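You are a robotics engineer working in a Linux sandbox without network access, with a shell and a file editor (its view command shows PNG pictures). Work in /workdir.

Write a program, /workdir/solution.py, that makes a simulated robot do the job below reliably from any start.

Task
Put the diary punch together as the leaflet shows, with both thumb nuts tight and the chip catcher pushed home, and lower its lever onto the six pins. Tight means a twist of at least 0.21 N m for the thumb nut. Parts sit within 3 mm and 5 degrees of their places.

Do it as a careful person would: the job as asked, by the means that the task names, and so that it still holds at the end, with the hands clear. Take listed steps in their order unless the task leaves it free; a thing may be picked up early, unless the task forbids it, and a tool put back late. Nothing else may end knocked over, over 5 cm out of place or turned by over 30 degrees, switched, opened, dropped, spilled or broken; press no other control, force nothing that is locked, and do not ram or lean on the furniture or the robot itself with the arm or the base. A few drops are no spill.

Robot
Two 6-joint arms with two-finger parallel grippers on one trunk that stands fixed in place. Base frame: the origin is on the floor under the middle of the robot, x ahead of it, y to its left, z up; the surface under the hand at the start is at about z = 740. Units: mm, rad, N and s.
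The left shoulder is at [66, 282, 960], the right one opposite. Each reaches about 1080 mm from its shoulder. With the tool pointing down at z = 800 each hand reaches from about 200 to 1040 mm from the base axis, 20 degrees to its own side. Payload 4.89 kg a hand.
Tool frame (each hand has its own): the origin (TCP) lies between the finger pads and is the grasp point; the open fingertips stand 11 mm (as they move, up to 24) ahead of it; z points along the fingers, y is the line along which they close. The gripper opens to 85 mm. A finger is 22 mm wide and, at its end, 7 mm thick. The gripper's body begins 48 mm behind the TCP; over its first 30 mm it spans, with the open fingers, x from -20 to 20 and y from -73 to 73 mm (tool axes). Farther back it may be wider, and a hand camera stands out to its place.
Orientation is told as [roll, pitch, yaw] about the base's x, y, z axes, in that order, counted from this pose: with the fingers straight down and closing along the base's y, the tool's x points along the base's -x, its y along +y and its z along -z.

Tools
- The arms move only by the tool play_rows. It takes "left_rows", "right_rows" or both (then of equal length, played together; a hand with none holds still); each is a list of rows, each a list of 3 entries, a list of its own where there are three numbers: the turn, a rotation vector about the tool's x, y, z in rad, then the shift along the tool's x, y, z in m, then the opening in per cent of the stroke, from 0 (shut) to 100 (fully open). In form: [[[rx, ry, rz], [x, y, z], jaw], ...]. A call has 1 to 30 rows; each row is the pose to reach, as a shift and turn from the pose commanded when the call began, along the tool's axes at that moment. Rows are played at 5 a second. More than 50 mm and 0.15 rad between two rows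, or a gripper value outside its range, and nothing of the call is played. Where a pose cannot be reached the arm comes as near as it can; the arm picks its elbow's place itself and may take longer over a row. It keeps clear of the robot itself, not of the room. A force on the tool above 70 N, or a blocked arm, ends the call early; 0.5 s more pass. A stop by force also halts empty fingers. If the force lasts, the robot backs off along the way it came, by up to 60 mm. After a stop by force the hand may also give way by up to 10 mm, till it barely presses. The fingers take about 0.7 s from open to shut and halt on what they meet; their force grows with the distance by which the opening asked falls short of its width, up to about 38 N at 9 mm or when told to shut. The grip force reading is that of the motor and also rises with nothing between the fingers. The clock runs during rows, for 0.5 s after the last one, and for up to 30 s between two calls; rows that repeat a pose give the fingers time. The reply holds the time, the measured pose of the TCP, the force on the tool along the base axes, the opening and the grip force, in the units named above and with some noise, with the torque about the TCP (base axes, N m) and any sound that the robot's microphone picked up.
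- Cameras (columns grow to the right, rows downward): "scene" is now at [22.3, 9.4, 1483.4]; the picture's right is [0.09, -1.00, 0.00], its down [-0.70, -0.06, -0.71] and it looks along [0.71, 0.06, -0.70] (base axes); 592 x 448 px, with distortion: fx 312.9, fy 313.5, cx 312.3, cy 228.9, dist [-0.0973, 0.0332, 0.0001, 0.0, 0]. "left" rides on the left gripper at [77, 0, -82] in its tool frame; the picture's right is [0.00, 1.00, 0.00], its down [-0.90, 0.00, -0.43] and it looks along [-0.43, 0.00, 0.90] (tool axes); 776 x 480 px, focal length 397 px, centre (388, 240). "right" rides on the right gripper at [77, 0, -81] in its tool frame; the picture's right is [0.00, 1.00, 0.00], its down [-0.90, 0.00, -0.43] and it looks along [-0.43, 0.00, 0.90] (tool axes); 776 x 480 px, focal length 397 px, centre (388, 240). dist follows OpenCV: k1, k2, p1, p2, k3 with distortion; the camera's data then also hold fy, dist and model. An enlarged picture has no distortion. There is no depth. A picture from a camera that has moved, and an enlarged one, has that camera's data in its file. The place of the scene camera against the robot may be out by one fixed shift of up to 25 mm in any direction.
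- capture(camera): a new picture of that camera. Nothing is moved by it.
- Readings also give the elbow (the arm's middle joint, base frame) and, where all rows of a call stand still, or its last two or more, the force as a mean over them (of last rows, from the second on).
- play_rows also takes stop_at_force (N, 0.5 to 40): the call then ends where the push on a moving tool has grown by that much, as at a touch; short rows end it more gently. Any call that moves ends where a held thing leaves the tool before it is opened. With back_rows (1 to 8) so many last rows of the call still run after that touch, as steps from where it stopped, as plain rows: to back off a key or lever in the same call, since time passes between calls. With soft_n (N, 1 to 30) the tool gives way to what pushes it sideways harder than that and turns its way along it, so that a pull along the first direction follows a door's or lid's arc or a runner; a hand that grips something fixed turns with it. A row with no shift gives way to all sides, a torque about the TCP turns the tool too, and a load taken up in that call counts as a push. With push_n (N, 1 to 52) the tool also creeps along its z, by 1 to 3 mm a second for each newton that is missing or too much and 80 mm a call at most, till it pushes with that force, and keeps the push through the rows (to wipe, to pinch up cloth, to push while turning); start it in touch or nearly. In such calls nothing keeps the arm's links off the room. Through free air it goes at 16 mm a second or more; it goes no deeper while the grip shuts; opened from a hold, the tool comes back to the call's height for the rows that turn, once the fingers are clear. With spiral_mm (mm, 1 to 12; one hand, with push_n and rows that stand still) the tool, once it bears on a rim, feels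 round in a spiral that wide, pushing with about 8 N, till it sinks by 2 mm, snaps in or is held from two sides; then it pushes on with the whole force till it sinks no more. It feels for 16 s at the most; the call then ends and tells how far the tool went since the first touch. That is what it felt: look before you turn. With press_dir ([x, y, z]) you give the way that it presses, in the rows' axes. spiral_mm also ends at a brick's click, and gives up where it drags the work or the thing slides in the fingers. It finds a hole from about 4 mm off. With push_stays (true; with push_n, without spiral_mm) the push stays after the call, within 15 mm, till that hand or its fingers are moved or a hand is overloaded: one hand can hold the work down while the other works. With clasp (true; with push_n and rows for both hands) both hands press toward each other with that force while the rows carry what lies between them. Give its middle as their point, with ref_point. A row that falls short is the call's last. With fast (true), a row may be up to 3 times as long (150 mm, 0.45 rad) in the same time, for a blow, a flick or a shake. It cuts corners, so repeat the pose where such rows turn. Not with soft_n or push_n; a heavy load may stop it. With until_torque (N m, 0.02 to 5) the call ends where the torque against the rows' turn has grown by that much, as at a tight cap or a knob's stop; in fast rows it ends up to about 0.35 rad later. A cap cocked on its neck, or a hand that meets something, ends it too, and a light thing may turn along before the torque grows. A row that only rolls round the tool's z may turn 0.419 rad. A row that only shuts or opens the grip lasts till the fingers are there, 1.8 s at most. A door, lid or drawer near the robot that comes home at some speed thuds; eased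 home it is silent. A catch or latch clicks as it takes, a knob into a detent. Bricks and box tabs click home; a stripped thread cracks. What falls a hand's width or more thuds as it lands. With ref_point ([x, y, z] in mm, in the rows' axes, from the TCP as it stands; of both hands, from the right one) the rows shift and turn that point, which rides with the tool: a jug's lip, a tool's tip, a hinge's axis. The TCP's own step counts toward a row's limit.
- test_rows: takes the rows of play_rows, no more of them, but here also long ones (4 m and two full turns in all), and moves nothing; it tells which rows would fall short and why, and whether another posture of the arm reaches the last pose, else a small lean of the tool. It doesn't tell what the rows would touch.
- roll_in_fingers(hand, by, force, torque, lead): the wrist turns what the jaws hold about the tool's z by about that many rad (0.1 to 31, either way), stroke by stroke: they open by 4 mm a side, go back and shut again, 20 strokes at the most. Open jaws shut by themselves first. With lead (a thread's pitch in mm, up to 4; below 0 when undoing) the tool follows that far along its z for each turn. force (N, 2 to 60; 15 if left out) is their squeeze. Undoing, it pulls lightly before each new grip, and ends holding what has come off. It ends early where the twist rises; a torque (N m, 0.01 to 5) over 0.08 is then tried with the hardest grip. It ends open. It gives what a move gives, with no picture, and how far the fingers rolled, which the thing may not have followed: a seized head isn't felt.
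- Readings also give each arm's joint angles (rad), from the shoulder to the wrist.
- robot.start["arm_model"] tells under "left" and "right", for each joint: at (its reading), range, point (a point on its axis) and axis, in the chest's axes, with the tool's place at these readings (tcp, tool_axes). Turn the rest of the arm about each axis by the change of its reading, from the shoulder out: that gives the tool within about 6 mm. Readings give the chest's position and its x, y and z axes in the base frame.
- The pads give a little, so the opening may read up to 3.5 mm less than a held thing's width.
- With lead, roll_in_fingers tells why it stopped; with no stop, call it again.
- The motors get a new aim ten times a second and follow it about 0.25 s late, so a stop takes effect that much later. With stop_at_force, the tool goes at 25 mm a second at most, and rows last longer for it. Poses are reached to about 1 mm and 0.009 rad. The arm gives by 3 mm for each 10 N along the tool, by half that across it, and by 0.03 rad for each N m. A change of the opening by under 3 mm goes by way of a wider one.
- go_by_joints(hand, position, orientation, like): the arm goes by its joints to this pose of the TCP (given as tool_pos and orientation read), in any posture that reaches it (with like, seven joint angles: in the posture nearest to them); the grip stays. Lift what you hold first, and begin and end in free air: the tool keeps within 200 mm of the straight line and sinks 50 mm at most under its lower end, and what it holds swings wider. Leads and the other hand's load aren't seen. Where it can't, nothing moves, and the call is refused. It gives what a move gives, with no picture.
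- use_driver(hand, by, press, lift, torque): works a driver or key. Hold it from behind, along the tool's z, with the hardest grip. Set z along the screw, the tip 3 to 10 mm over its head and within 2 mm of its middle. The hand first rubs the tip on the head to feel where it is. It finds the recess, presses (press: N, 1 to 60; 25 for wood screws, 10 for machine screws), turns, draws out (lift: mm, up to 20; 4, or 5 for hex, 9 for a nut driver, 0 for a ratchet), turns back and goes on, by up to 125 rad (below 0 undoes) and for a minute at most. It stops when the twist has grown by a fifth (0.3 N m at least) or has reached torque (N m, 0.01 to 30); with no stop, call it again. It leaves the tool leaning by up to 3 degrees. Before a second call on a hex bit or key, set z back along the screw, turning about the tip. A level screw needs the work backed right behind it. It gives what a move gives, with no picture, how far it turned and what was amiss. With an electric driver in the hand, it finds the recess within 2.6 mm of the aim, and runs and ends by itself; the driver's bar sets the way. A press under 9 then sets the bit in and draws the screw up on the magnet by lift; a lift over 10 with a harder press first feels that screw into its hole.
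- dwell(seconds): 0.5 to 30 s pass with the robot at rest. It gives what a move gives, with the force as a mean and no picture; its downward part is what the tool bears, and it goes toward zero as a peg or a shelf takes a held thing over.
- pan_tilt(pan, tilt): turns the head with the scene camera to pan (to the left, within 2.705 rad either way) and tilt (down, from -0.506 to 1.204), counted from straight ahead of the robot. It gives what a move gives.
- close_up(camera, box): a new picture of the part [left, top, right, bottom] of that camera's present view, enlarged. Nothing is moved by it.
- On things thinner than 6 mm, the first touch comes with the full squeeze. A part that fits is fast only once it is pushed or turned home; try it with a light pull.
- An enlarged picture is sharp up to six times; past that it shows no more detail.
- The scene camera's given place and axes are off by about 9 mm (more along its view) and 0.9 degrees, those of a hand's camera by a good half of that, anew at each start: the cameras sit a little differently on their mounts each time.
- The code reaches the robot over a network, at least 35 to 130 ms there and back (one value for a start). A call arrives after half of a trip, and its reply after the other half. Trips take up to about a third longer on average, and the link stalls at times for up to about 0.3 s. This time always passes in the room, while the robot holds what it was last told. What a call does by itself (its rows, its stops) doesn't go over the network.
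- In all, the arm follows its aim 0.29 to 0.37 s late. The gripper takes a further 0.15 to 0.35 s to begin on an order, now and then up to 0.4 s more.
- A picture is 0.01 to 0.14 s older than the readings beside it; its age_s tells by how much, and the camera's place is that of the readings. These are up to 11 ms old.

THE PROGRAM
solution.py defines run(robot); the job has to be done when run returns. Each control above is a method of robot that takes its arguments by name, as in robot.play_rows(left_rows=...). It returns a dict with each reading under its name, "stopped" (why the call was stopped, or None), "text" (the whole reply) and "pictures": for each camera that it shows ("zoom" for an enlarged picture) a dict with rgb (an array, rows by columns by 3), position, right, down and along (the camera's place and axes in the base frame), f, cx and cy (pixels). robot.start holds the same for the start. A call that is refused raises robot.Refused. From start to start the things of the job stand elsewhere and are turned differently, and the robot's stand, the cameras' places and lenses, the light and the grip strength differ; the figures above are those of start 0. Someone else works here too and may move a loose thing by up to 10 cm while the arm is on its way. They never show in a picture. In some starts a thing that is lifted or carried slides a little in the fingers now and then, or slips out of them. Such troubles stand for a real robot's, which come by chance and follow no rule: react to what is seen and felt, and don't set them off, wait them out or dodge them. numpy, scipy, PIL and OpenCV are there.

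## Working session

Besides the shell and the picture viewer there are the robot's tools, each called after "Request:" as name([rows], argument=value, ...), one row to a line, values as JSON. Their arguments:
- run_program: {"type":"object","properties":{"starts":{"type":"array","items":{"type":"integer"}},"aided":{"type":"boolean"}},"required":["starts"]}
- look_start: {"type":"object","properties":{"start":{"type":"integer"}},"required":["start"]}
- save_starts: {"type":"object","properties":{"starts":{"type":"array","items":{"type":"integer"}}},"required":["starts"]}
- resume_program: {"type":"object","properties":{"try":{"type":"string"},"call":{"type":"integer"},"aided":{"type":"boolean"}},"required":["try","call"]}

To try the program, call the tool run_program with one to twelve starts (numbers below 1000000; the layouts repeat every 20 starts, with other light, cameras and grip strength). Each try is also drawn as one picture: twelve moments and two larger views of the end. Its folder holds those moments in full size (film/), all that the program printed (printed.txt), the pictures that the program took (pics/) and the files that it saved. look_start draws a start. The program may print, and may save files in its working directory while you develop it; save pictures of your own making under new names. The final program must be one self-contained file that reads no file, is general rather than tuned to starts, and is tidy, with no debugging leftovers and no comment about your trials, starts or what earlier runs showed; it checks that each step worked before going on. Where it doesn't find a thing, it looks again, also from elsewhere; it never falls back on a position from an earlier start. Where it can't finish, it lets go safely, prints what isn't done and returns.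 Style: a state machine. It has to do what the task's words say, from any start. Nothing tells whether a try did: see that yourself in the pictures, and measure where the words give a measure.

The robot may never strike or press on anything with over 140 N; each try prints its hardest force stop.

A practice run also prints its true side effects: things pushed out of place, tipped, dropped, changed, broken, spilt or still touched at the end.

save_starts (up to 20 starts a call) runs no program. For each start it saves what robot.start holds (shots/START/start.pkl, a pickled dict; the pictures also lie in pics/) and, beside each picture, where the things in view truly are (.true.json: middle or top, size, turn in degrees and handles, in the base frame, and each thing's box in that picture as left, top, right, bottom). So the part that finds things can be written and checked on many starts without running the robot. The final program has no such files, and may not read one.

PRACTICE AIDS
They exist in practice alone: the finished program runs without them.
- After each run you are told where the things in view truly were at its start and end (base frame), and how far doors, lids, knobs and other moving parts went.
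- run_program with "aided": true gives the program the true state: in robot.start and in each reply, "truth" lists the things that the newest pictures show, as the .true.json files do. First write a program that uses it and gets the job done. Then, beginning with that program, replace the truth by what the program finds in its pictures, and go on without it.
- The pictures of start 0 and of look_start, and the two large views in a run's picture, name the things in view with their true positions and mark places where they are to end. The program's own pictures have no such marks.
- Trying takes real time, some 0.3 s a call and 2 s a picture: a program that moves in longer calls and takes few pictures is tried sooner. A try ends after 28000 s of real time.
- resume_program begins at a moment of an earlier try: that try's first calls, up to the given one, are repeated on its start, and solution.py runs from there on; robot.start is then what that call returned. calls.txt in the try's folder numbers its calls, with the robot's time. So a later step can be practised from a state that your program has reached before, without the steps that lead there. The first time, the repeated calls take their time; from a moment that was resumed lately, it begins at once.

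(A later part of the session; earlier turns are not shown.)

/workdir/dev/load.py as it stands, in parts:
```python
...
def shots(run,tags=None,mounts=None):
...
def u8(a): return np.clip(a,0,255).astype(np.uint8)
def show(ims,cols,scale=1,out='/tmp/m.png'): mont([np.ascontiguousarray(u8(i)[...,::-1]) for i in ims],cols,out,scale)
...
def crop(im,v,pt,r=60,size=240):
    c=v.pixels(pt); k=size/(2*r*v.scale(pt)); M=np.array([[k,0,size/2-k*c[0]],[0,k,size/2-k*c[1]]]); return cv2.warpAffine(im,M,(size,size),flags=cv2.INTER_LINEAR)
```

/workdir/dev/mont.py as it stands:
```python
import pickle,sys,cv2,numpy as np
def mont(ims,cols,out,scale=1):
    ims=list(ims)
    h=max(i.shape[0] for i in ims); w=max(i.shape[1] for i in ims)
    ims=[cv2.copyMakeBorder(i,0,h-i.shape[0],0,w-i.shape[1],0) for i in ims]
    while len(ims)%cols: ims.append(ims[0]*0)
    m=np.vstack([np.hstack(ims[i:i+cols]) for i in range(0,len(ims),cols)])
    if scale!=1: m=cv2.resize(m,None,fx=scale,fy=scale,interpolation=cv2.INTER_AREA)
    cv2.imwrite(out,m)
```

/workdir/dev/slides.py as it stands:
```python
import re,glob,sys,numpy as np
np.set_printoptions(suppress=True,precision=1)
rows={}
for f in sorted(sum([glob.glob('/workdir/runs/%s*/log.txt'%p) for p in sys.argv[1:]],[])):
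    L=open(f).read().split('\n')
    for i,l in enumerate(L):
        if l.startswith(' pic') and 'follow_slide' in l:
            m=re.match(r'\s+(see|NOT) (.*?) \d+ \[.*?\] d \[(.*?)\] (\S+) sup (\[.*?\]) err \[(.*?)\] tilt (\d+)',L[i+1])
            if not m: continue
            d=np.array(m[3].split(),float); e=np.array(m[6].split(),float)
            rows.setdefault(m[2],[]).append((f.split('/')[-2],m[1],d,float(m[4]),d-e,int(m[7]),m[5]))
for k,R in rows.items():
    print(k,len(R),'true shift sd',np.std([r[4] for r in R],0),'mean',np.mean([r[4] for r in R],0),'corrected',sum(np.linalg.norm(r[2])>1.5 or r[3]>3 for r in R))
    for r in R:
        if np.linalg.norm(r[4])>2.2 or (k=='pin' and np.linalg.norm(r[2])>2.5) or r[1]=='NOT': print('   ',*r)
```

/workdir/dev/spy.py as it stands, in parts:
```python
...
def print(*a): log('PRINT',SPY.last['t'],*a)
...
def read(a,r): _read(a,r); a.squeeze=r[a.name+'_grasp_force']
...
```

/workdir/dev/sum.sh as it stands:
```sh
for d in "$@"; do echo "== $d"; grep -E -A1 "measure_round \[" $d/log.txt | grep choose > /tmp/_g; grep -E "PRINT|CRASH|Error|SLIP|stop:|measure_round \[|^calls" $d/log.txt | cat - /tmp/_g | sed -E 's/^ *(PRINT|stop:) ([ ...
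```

```bash
cd /workdir && for d in runs/030_start*; do cp -r $d data/; done; for d in data/030_start*; do echo "== $d"; grep -E "PRINT|CRASH|Error|stop:" $d/log.txt | grep -v "on purpose" | sed -E 's/Setback in "[^"]*": //; s/^ *PRINT //; s/ +/ /g; s/\.0\b//g' | awk '{k=$0; sub(/^[^ ]+ /,"",k); if (!(k in s)) print; s[k]=1}' | cut -c1-130; done
```

```text
== data/030_start0
76.7 the chip catcher is not between the fingers.
95 FLAT [639. 290.8 751. ] -91 0.1 [([639, 291, 750], -91, 0)]
108.8 DROP chip catcher [595.1 291.6 809.8]
127.4 FLAT [631.2 289.9 750.8] -91 0 [([631, 290, 750], -91, 0)]
143.4 DROP chip catcher [640.9 50.2 809. ]
162.7 FLAT [675.9 59.6 754.8] -88 8.4 [([676, 59, 754], -88, 8)]
167.2 the chip catcher is no longer where it was seen.
185.9 FLAT [632. 137.5 750.7] -90 0.2 [([632, 137, 750], -90, 0)]
201.3 DROP chip catcher [641.6 50.2 800.1]
219.4 FLAT [672. 49. 754.3] -88 7.9 [([672, 49, 754], -88, 8)]
278.1 DROP die plate [833.7 289.5 910.1]
299.6 FLAT [841.2 288.8 744.3] -92 2.7 [([841, 289, 744], -92, 0)]
305.6 the fingers met something on the way to the die plate.
326.8 FLAT [841. 289.1 745.2] -92 4.6 [([841, 289, 744], -92, 0)]
360.1 FLAT [840.9 288.8 745.1] -92 3.7 [([841, 289, 744], -92, 0)]
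388.7 FLAT [841.1 288.8 745. ] -92 3 [([841, 289, 744], -92, 0)]
432.5 FLAT [841.1 288.9 744.7] -92 3.1 [([841, 289, 744], -92, 0)]
481.4 FLAT [840.9 289.1 745.2] -92 3.3 [([841, 289, 744], -92, 0)]
515.3 FLAT [841.1 288.8 744.5] -92 3.8 [([841, 289, 744], -92, 0)]
559.2 FLAT [840. 289.1 750.1] -92 7.4 [([841, 289, 744], -92, 0)]
574.5 Not done: lay the die plate on; lay the pin guide on; set the thumb nuts on the studs; tighten the thumb nuts; put the pins 
== data/030_start1
81 DROP chip catcher [641.1 50.8 820.5]
100.6 FLAT [670.8 58.6 754.8] -87 7.4 [([671, 58, 754], -87, 7)]
115.1 DROP chip catcher [641.4 50.8 820.8]
134.1 FLAT [667.2 56.2 754.6] -88 7.1 [([667, 56, 753], -88, 7)]
148.6 DROP chip catcher [640.8 50.8 820.7]
167.3 FLAT [659.8 56.2 754.2] -90 6.1 [([660, 56, 753], -90, 6)]
216.2 DROP die plate [783. 50.1 862.5]
240.5 FLAT [783.7 49.8 781.2] -91 0.5 [([784, 50, 780], -91, 0)]
253.4 DROP die plate [784.1 49.8 864.6]
276.7 FLAT [777.7 51.9 781.2] -101 1.3 [([778, 52, 780], -100, 0)]
290.1 DROP die plate [777.9 52.2 910.2]
312.8 FLAT [785.2 48. 781. ] -94 1.2 [([785, 48, 780], -94, 0)]
 stop: 344.4 stopped in row 2 (right hand): the force on the tool passed its limit at 70 N (the readings are from after the
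 stop: 359.3 stopped in row 2 (right hand): the force on the tool passed its limit at 70 N (the readings are from after the
361.8 the die plate does not go in.
412 FLAT [785.7 48. 781.1] -94 0.9 [([786, 48, 780], -93, 0)]
 stop: 441.5 stopped in row 2 (right hand): the force on the tool passed its limit at 70 N (the readings are from after the
441.5 the die plate is not between the fingers.
465.1 the pin guide has been moved.
486.9 FLAT [802.1 386.4 750.4] -85 1.2 [([802, 386, 750], -85, 0)]
503.2 DROP pin guide [783. 49.4 910.2]
541.3 FLAT [700.5 71.3 753.5] -95 1.6 [([700, 71, 756], -95, 180)]
554 DROP pin guide [700.1 71.1 885.8]
576.4 FLAT [711.3 81.8 753.7] -104 0.6 [([711, 82, 756], -104, 180)]
590.8 DROP pin guide [783. 49.7 888.7]
679.4 FLAT none [[([713, 52, 761], -94, 90)], [([713, 52, 761], -94, 90)]]
679.4 no loose pin guide is to be seen.
1045.8 Not done: lay the pin guide on; set the thumb nuts on the studs; tighten the thumb nuts; put the pins in; look the punch ov
== data/030_start11
77.4 DROP chip catcher [635.2 291.3 823. ]
96.2 FLAT [668.7 282.1 750.9] -107 0.1 [([669, 282, 750], -107, 0)]
110.5 DROP chip catcher [631.3 221.5 822.6]
129.5 FLAT [666.4 229.4 751. ] -105 0.1 [([666, 229, 750], -105, 0)]
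143 DROP chip catcher [624.1 240.5 822.3]
161.6 FLAT [655.5 230.8 750.7] -105 0.8 [([656, 231, 750], -105, 0)]
212.3 DROP die plate [783. 49.9 910. ]
238.7 FLAT [787.3 70. 780.7] -94 1.1 [([787, 70, 780], -94, 0)]
252.5 DROP die plate [783. 48.8 862.8]
275.1 FLAT [789.7 45.5 780.9] -91 1.1 [([790, 45, 780], -91, 0)]
296.5 DROP die plate [783. 34. 862.]
324.5 FLAT [780.1 50.6 780.2] -92 1.5 [([780, 50, 780], -92, 0)]
364.6 DROP pin guide [783.8 72.9 910. ]
441.5 FLAT none [[([733, 55, 761], -94, 90)], [([733, 55, 761], -94, 90)]]
441.5 no loose pin guide is to be seen.
1043.5 Not done: lay the pin guide on; set the thumb nuts on the studs; tighten the thumb nuts; put the pins in; look the punch ov
== data/030_start12
80.3 DROP chip catcher [641.9 94.5 810.5]
100.3 FLAT [672.5 96.1 755.2] -83 7.6 [([672, 96, 754], -83, 7)]
115.3 DROP chip catcher [640.4 49.9 810.9]
134.2 FLAT [668.9 76.2 754.8] -88 6.8 [([669, 76, 753], -88, 7)]
148.4 DROP chip catcher [623.3 75.2 809.8]
167.4 FLAT [664.3 77.1 754.5] -89 6.7 [([664, 77, 753], -89, 7)]
222.7 DROP die plate [782.9 49.3 887.4]
249.7 FLAT [773.8 47. 781.5] -102 0.5 [([774, 47, 780], -102, 0)]
271 DROP die plate [782.9 33.2 910.5]
298.9 FLAT [783.3 48.4 781.1] -94 0.5 [([783, 48, 780], -94, 0)]
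320.3 DROP die plate [782.2 31.2 887.5]
348.6 FLAT [786.2 47.6 781.4] -95 0.6 [([786, 47, 780], -95, 0)]
 stop: 379.8 stopped in row 2 (right hand): the force on the tool passed its limit at 70 N (the readings are from after the
379.8 the die plate is not between the fingers.
411.2 DROP pin guide [795.7 214. 910.5]
432.9 FLAT [809.3 243.2 750.8] -58 0.5 [([809, 243, 750], -58, 0)]
448.1 DROP pin guide [786.2 74.4 910.5]
470.3 FLAT [715.5 97.2 753.6] -96 1.6 [([715, 97, 756], -96, 180)]
484.6 DROP pin guide [782.9 50.5 889. ]
507.1 FLAT [639.3 48.3 747.5] -94 1.1 [([639, 48, 750], -94, 180)]
528.3 DROP pin guide [638.3 32.3 910.5]
555.3 FLAT [635.2 48.9 747.5] -110 0.1 [([635, 49, 750], -110, 180)]
596.6 The punch is together and its lever is down.
== data/030_start2
80.1 DROP chip catcher [661.4 221.2 809.6]
99.4 FLAT [699.9 274.9 751.1] -62 0.2 [([700, 275, 750], -62, 0)]
115.5 DROP chip catcher [650.4 140.2 810.3]
134.8 FLAT [681.7 163.9 755.9] -75 4.5 [([682, 164, 755], -75, 5)]
150 DROP chip catcher [639.3 133. 814.4]
168.7 FLAT [666.3 150.4 754.9] -72 5.6 [([667, 150, 754], -72, 6)]
218.9 DROP die plate [890.1 289.6 863.8]
241 FLAT [891.4 289. 756.6] -89 1.1 [([891, 289, 756], -89, 0)]
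257.3 DROP die plate [792.6 121.7 910.2]
282.9 FLAT [805.4 171.3 777.2] -110 8.3 [([805, 171, 777], -111, 8)]
298.1 DROP die plate [783. 49.8 910.2]
320.8 FLAT [792.7 72.5 780.8] -87 1.8 [([793, 72, 780], -87, 0)]
363.7 DROP pin guide [811.8 269.7 910.2]
385.7 FLAT [813.7 293.3 750.1] -87 1.8 [([813, 293, 750], -87, 0)]
399.9 DROP pin guide [795.1 146.7 910.2]
477.7 FLAT none [[([726, 165, 760], -97, 90)], [([726, 165, 760], -97, 90)]]
477.7 no loose pin guide is to be seen.
1006.2 Not done: lay the pin guide on; set the thumb nuts on the studs; tighten the thumb nuts; put the pins in; look the punch ov
== data/030_start3
76 DROP chip catcher [595.1 237.7 809.8]
94.7 FLAT [630.5 233.3 751.4] -98 0.2 [([631, 233, 750], -98, 0)]
108.3 DROP chip catcher [587.3 239. 810.2]
126.5 FLAT [624.2 231.7 751.1] -98 0.2 [([624, 232, 750], -98, 0)]
140.5 DROP chip catcher [580.9 238.2 809.6]
158.6 FLAT [616.8 233.3 751.1] -98 0.1 [([616, 234, 750], -98, 0)]
204.1 DROP die plate [887.8 285.7 910.5]
225.3 FLAT [889.6 285.4 757.2] -91 2.1 [([890, 285, 756], -91, 0)]
239.6 DROP die plate [808.6 238.5 910.5]
261 FLAT [818.6 255.4 745.1] -108 1.5 [([819, 256, 744], -108, 0)]
267.6 the fingers met something on the way to the die plate.
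288.9 FLAT [818.7 255.6 744.8] -108 2.1 [([819, 256, 744], -108, 0)]
319.5 FLAT [818.5 255.5 745.2] -108 1.2 [([819, 256, 744], -108, 0)]
347.5 FLAT [818.5 255.5 745.2] -108 1.5 [([819, 256, 744], -108, 0)]
376.1 FLAT [818.7 255.4 744.8] -108 2 [([819, 256, 744], -108, 0)]
407.2 FLAT [818.8 255.5 744.9] -108 1.9 [([819, 256, 744], -108, 0)]
438.2 FLAT [818.6 255.6 745. ] -108 1.8 [([819, 256, 744], -108, 0)]
453.1 Not done: lay the die plate on; lay the pin guide on; set the thumb nuts on the studs; tighten the thumb nuts; put the pins 
== data/030_start4
82.4 DROP chip catcher [639.2 96.3 808.7]
102.6 FLAT [673. 131. 754.1] -89 8 [([673, 131, 754], -89, 8)]
117.3 DROP chip catcher [630.5 109.9 809. ]
136.9 FLAT [664.8 131. 753.6] -89 6.8 [([665, 131, 753], -89, 7)]
152.1 DROP chip catcher [635.5 69.9 809.2]
171.5 FLAT [667. 96.4 753.9] -88 7 [([667, 97, 753], -89, 7)]
224.1 DROP die plate [890.1 290.6 909.9]
246.7 FLAT [891.9 289.4 755.9] -91 1.3 [([892, 289, 756], -91, 0)]
262.9 DROP die plate [795.8 146. 909.9]
338.2 FLAT none [[([716, 162, 760], -75, 91)], [([716, 162, 760], -75, 91)]]
338.2 no loose die plate is to be seen.
880.4 Not done: lay the die plate on; lay the pin guide on; set the thumb nuts on the studs; tighten the thumb nuts; put the pins 
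== data/030_start5
78.4 DROP chip catcher [639.9 49.3 800.8]
97.2 FLAT [672.3 48.9 754.6] -87 7.5 [([672, 49, 754], -87, 8)]
117.1 DROP chip catcher [641.7 49.4 821.4]
141.7 FLAT [666.4 48.7 753.8] -87 6.7 [([666, 49, 753], -88, 7)]
161.5 DROP chip catcher [640.9 49.4 821.7]
185.8 FLAT [656.9 47.9 753.1] -89 6.1 [([657, 48, 753], -89, 6)]
245.5 DROP die plate [871.5 289.9 909.9]
320.5 FLAT none [[([835, 287, 754], -87, 46)], [([835, 287, 754], -87, 46)]]
320.5 no loose die plate is to be seen.
928.7 Not done: lay the die plate on; lay the pin guide on; set the thumb nuts on the studs; tighten the thumb nuts; put the pins 
```

```bash
cd /workdir && grep -B14 -A6 "passed its limit" data/030_start12/log.txt | cut -c1-210; python3 - <<'PY'
exec(open('dev/load.py').read())
vs=shots('030_start12',['GUIDE search_flat'])
print([(v.i,v.tag) for v in vs])
vs=[v for v in vs if 'overview' not in v.tag]
a=[v for v in shots('030_start5',['DIE search_flat']) if 'overview' in v.tag]
b=[v for v in shots('030_start4',['DIE search_flat']) if 'overview' in v.tag]
c=[v for v in shots('030_start11',['GUIDE search_flat']) if 'overview' in v.tag]
show([cv2.resize(v.rgb,(776,480)) for v in (vs[1],vs[7],a[0],b[-9])],2)
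PY
```

```text
    see die plate 5 [786.5  47.4 776.2] d [-4.3  0.3 15.7] 1.3 sup [0.99, 0.97] err [0.5 0.4 0.2] tilt 0
 pic 48 call 152 t 341.0 DIE search_flat/search_flat left
 pic 49 call 154 t 344.7 DIE search_flat/search_flat left
 pic 50 call 156 t 348.6 DIE search_flat/search_flat left
    see die plate 1 [786.2  47.6 776.9] d [-0.3  0.2  0.7] 0.8 sup [0.9, 0.98] err [0.2 0.6 0.9] tilt 0
PRINT 348.6 FLAT [786.2  47.6 781.4] -95 0.6 [([786.0, 47.0, 780.0], -95.0, 0)]
   348.6 choose_grasp right yaw 1.49 1.57 lean 0.01 w 30 cost 16.0 reach 51 23
 pic 51 call 159 t 359.5 DIE sight_again right
    see die plate 1 [786.4  46.7 776.8] d [ 0.2 -0.9 -0.1] 0.1 sup [0.93, 0.94] err [ 0.4 -0.3  0.8] tilt 0
 pic 52 call 162 t 363.6 DIE sight_again right
    see die plate 1 [786.5  46.3 777. ] d [ 0.2 -0.4  0.2] 0.0 sup [0.9, 0.94] err [ 0.5 -0.7  1. ] tilt 0
   365.4 take die plate w 30.0 41.1
 pic 53 call 166 t 369.6 DIE follow_slide right
    see die plate 1 [781.9  51.2 840.7] d [ 0.2 -0.2  0. ] 0.2 sup [0.73, 0.99] err [-0.1 -0.8  1.7] tilt 0
   stop: 379.8 stopped in row 2 (right hand): the force on the tool passed its limit at 70 N (the readings are from after the
   379.8 search_hole SPIRAL [812.3  35.5 810.5]
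PRINT 379.8 Setback in "lay the die plate on": the die plate is not between the fingers.
 pic 54 call 176 t 393.9 DIE examine left
    see die plate 1 [814.8  49.3 776.8] d [-0.1 -0.3  0.3] 0.0 sup [0.86, 0.95] err [-1.2  0.3  0.8] tilt 0
   393.9 choose_grasp left yaw -1.38 -1.57 lean 0.00 w 30 cost 10.0 reach 151 62
 pic 55 call 178 t 399.6 GUIDE sight_again left
[(57, 'GUIDE search_flat/search_flat/overview'), (58, 'GUIDE search_flat/search_flat'), (59, 'GUIDE search_flat/search_flat'), (60, 'GUIDE search_flat/search_flat'), (63, 'GUIDE search_flat/search_flat/overview'), (64, 'GUIDE search_flat/search_flat'), (65, 'GUIDE search_flat/search_flat'), (66, 'GUIDE search_flat/search_flat'), (69, 'GUIDE search_flat/search_flat/overview'), (70, 'GUIDE search_flat/search_flat'), (71, 'GUIDE search_flat/search_flat'), (72, 'GUIDE search_flat/search_flat'), (75, 'GUIDE search_flat/search_flat/overview'), (76, 'GUIDE search_flat/search_flat'), (77, 'GUIDE search_flat/search_flat'), (78, 'GUIDE search_flat/search_flat')]
```

View /tmp/m.png

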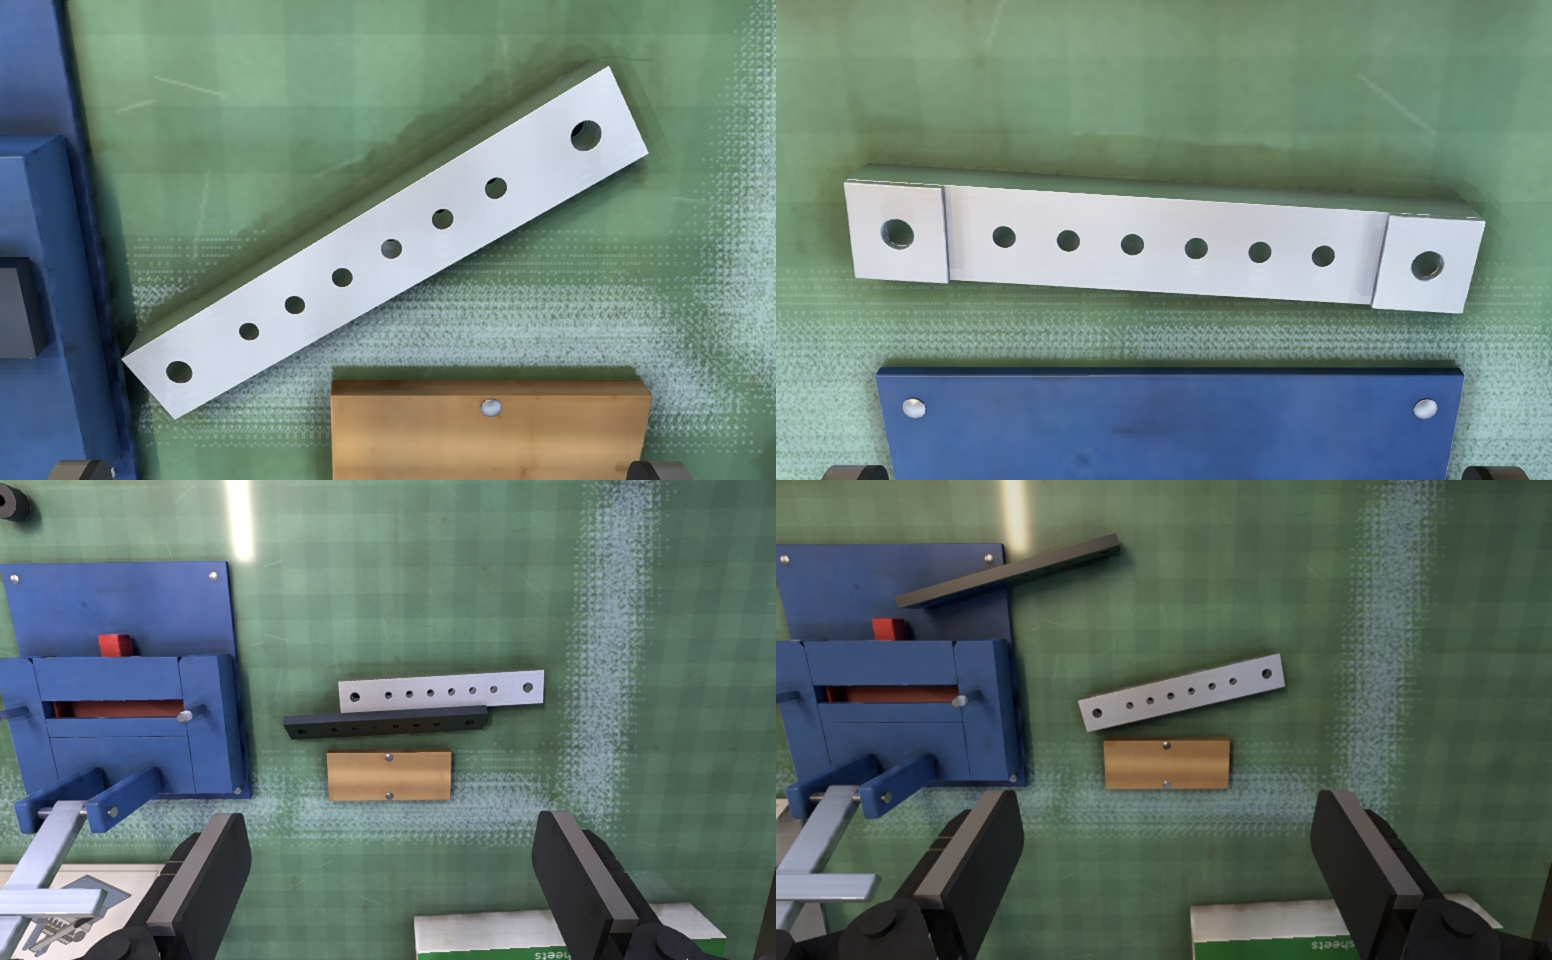

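```bash
cd /workdir && awk '/PRINT 312.8/,/PRINT 465.1/' data/030_start1/log.txt | grep -v " pic " | cut -c1-170 | head -40; grep -n -E "^ *(1[45][0-9]|16[0-9])\b" data/030_start1/calls.txt | cut -c1-150 | head -12; awk '/PRINT 324.5/,/PRINT 364.6/' data/030_start11/log.txt | grep -v " pic " | cut -c1-170 | head -12; grep -h -A12 "choose_grasp.* w 30" data/029_start4[4-6]/log.txt | grep -E "push_home|SPIRAL"
```

```text
PRINT 312.8 FLAT [785.2  48.  781. ] -94 1.2 [([785.0, 48.0, 780.0], -94.0, 0)]
   312.8 choose_grasp right yaw 1.50 1.56 lean 0.02 w 30 cost 16.0 reach 54 23
    see die plate 1 [785.3  47.5 776.6] d [-0.  -0.5  0.2] 0.6 sup [0.91, 0.98] err [ 0.3 -0.5  0.6] tilt 0
    see die plate 1 [785.3  47.2 776.8] d [-0.  -0.3  0.2] 0.1 sup [0.85, 0.99] err [ 0.3 -0.8  0.8] tilt 0
   329.6 take die plate w 30.2 21.0
    see die plate 1 [783.6  49.9 837.7] d [ 0.  0. -0.] 0.2 sup [0.71, 1.0] err [ 0.6 -0.1  1.7] tilt 2
   stop: 344.4 stopped in row 2 (right hand): the force on the tool passed its limit at 70 N (the readings are from after the
   344.4 search_hole SPIRAL [813.9  34.4 808.3]
   347.0 push_home False [ 0.9 -0.2 41.7] [-0.3 -0.4 -4.1]
    see die plate 1 [782.3  49.9 837.5] d [-0.  -0.2 -0.6] 0.5 sup [0.71, 1.0] err [ 0.3 -0.1  1.5] tilt 1
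   stop: 359.3 stopped in row 2 (right hand): the force on the tool passed its limit at 70 N (the readings are from after the
   359.3 search_hole SPIRAL [814.7  34.3 811.1]
   361.8 push_home False [ 0.2 -0.3 40.8] [-1.1 -0.2 -3.3]
PRINT 361.8 Setback in "lay the die plate on": the die plate does not go in.
    NOT die plate 1 [816.1  49.8 775.9] d [ 1.   0.4 -0.3] 0.5 sup [0.05, 0.44] err [30.1  1.8 -0.1] tilt 0
    NOT die plate 11 [816.1  49.8 775.9] d [ 1.   0.4 -0.3] 0.5 sup [0.05, 0.44] err [30.1  1.8 -0.1] tilt 0
    NOT die plate 1 [815.   49.6 777.1] d [-0.1  0.1  1. ] 0.3 sup [0.07, 0.31] err [29.   1.6  1.1] tilt 0
    NOT die plate 11 [815.9  49.4 795.5] d [ 0.9 -0.1 19.3] 0.0 sup [0.13, 0.57] err [29.9  1.4 19.5] tilt 0
    NOT die plate 1 [814.9  50.6 777.3] d [-0.1  1.2  1.1] 0.1 sup [0.1, 0.14] err [28.9  2.6  1.3] tilt 0
    NOT die plate 11 [817.9  48.8 791.5] d [ 2.9 -0.7 15.4] 0.0 sup [0.17, 0.6] err [31.9  0.8 15.5] tilt 0
    see die plate 5 [785.1  47.4 776.7] d [-4.   0.7 16.5] 1.7 sup [0.98, 0.88] err [-0.9 -0.6  0.7] tilt 0
    see die plate 1 [785.8  48.  776.6] d [ 0.7  0.6 -0.1] 2.6 sup [0.92, 0.96] err [-0.2  0.   0.6] tilt 0
PRINT 412.0 FLAT [785.7  48.  781.1] -94 0.9 [([786.0, 48.0, 780.0], -93.0, 0)]
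   412.0 choose_grasp right yaw 1.51 1.56 lean 0.02 w 30 cost 16.0 reach 52 23
    see die plate 1 [785.3  47.6 776.7] d [-0.4 -0.4  0.1] 0.6 sup [0.92, 0.97] err [-0.7 -0.4  0.7] tilt 0
    see die plate 1 [785.3  47.2 776.6] d [-0.1 -0.3 -0.1] 0.0 sup [0.79, 0.97] err [-0.7 -0.8  0.6] tilt 0
   428.5 take die plate w 30.1 20.9
    see die plate 1 [783.5  48.7 837.8] d [ 0.  -0.3 -0. ] 0.1 sup [0.72, 1.0] err [ 0.5 -0.3  0.8] tilt 1
   stop: 441.5 stopped in row 2 (right hand): the force on the tool passed its limit at 70 N (the readings are from after the
   441.5 search_hole SPIRAL [814.9  33.3 808.9]
PRINT 441.5 Setback in "lay the die plate on": the die plate is not between the fingers.
    see die plate 1 [814.5  50.3 776.8] d [-0.6  0.8  0.6] 0.7 sup [0.85, 0.94] err [-0.5  0.3  0.8] tilt 0
   455.4 choose_grasp left yaw -1.49 -1.58 lean 0.00 w 30 cost 10.0 reach 145 62
    see pin guide 1 [810.3 327.5 740.6] d [0.3 0.8 0.3] 0.1 sup [0.94, 1.0] err [0.3 0.5 0.6] tilt 0
    see pin guide 1 [807.2 329.4 740.5] d [-3.   1.9 -0. ] 0.1 sup [0.31, 0.72] err [  5.2 -56.6   0.5] tilt 0
PRINT 465.1 Setback in "lay the pin guide on": the pin guide has been moved.
140:140 293.3 s play_rows
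141:141 298.4 s play_rows
142:142 298.5 s capture
143:143 305.1 s play_rows
144:144 305.2 s close_up
145:145 308.9 s play_rows
146:146 309.1 s close_up
147:147 312.8 s play_rows
148:148 312.9 s close_up
149:149 317.6 s play_rows
150:150 323.7 s play_rows
151:151 323.8 s close_up
PRINT 324.5 FLAT [780.1  50.6 780.2] -92 1.5 [([780.0, 50.0, 780.0], -92.0, 0)]
   324.5 choose_grasp left yaw -1.61 -1.57 lean 0.03 w 30 cost 0.0 reach 100 62
    see die plate 1 [780.3  50.4 775.9] d [ 0.1 -0.2  0.2] 0.0 sup [0.87, 1.0] err [ 0.3  0.4 -0.1] tilt 0
    see die plate 1 [780.3  50.6 776.1] d [0.  0.1 0.2] 0.0 sup [0.82, 0.98] err [0.3 0.6 0.1] tilt 0
   333.5 take die plate w 30.1 41.6
    see die plate 1 [784.1  49.4 837.9] d [0.1 0.2 0.2] 0.0 sup [0.69, 0.97] err [0.1 0.4 0.9] tilt 1
   345.1 push_home True [0.4 0.8 0.1] [ 0.5  0.1 -1.7]
    see die plate 1 [815.2  50.7 776.3] d [0.2 1.1 0.3] 0.3 sup [0.74, 0.99] err [0.2 0.7 0.3] tilt 0
   348.4 choose_grasp left yaw -1.77 -1.57 lean 0.00 w 30 cost 10.0 reach 156 62
    see pin guide 1 [791.4 278.8 740.5] d [0.3 0.3 0.3] 0.0 sup [1.0, 1.0] err [ 0.4 -0.2  0.5] tilt 0
    see pin guide 1 [791.4 279.  740.5] d [-0.   0.2  0. ] 0.0 sup [0.91, 1.0] err [ 0.4 -0.   0.5] tilt 0
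   358.2 take pin guide w 30.3 41.5
   134.6 push_home True [-0.1 -0.   0.4] [-0.1  0.5 -1.5]
   163.4 push_home True [0.9 0.2 0.5] [ 0.5  0.1 -2.2]
   157.3 push_home True [-0.1 -0.1  0.4] [ 0.1 -0.4 -1.3]
   185.1 push_home True [-0.4 -0.   0.6] [ 1.   0.5 -1.7]
   134.7 push_home True [-0.7 -1.1  0.1] [ 0.3  0.5 -2. ]
   167.5 push_home True [-0.4 -0.3  0.6] [ 0.2  0.8 -1. ]
```

```bash
cd /workdir && python3 dev/slides.py 029 2>&1 | tail -25 | cut -c1-160; grep -B1 "FLAT.*180)" data/030_start1/log.txt data/030_start12/log.txt | grep see | cut -c1-170; python3 - <<'PY'
exec(open('dev/load.py').read())
ims=[]
for run,name in (('030_start1','pin guide'),('030_start2','pin guide'),('030_start11','pin guide'),('030_start4','die plate')):
    vs=[v for v in shots(run,['GUIDE search_flat','DIE search_flat']) if any(t['name']==name and 80<t['tilt']<100 for t in v.truth) and 'overview' in v.tag]
    for v in vs[:3]:
        t=[t for t in v.truth if t['name']==name][0]
        ims.append(crop(u8(v.rgb),v,np.array(t['centre']),120,360))
show(ims,4)
PY
```

```text
chip catcher 11 true shift sd [0.3 0.4 0.5] mean [ 0.4 -0.1 -0.6] corrected 2
die plate 11 true shift sd [0.3 0.3 0.7] mean [ 0.2 -0.1 -0.6] corrected 1
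    029_start47 see [ 0.1 -0.  -1.7] 0.1 [ 0.   0.1 -2.7] 0 [0.66, 0.99]
pin guide 11 true shift sd [0.4 0.4 0.4] mean [-0.  -0.1 -0.6] corrected 0
thumb nut 22 true shift sd [0.5 0.4 0.5] mean [ 0.2 -0.  -0.4] corrected 2
pin 66 true shift sd [0.3 0.4 0.4] mean [-0.   0.1 -0.3] corrected 5
    029_start48 see [ 0.1  2.6 -0.1] 2.8 [-0.5  0.3  0. ] 1 [0.8, 0.83, 0.57]
data/030_start1/log.txt-    see pin guide 1 [700.7  71.4 743.5] d [ 2.4  0.  -0.9] 3.0 sup [0.8, 0.81] err [ 0.7  0.4 -2.5] tilt 180
data/030_start1/log.txt-    see pin guide 1 [711.4  81.8 743.7] d [ 0.7  0.6 -2.3] 1.6 sup [0.86, 0.77] err [ 0.4 -0.2 -2.3] tilt 180
data/030_start12/log.txt-    see pin guide 1 [715.8  97.2 743.6] d [1.1 2.5 2.2] 3.2 sup [0.85, 0.81] err [ 0.8  0.2 -2.4] tilt 180
data/030_start12/log.txt-    see pin guide 1 [639.5  48.3 737.5] d [-0.1  0.1 -2.1] 1.2 sup [0.85, 0.84] err [ 0.5  0.3 -2.5] tilt 180
data/030_start12/log.txt-    see pin guide 1 [635.2  49.  737.5] d [ 1.4  0.2 -2.9] 2.9 sup [0.83, 0.79] err [ 0.2 -0.  -2.5] tilt 180
```

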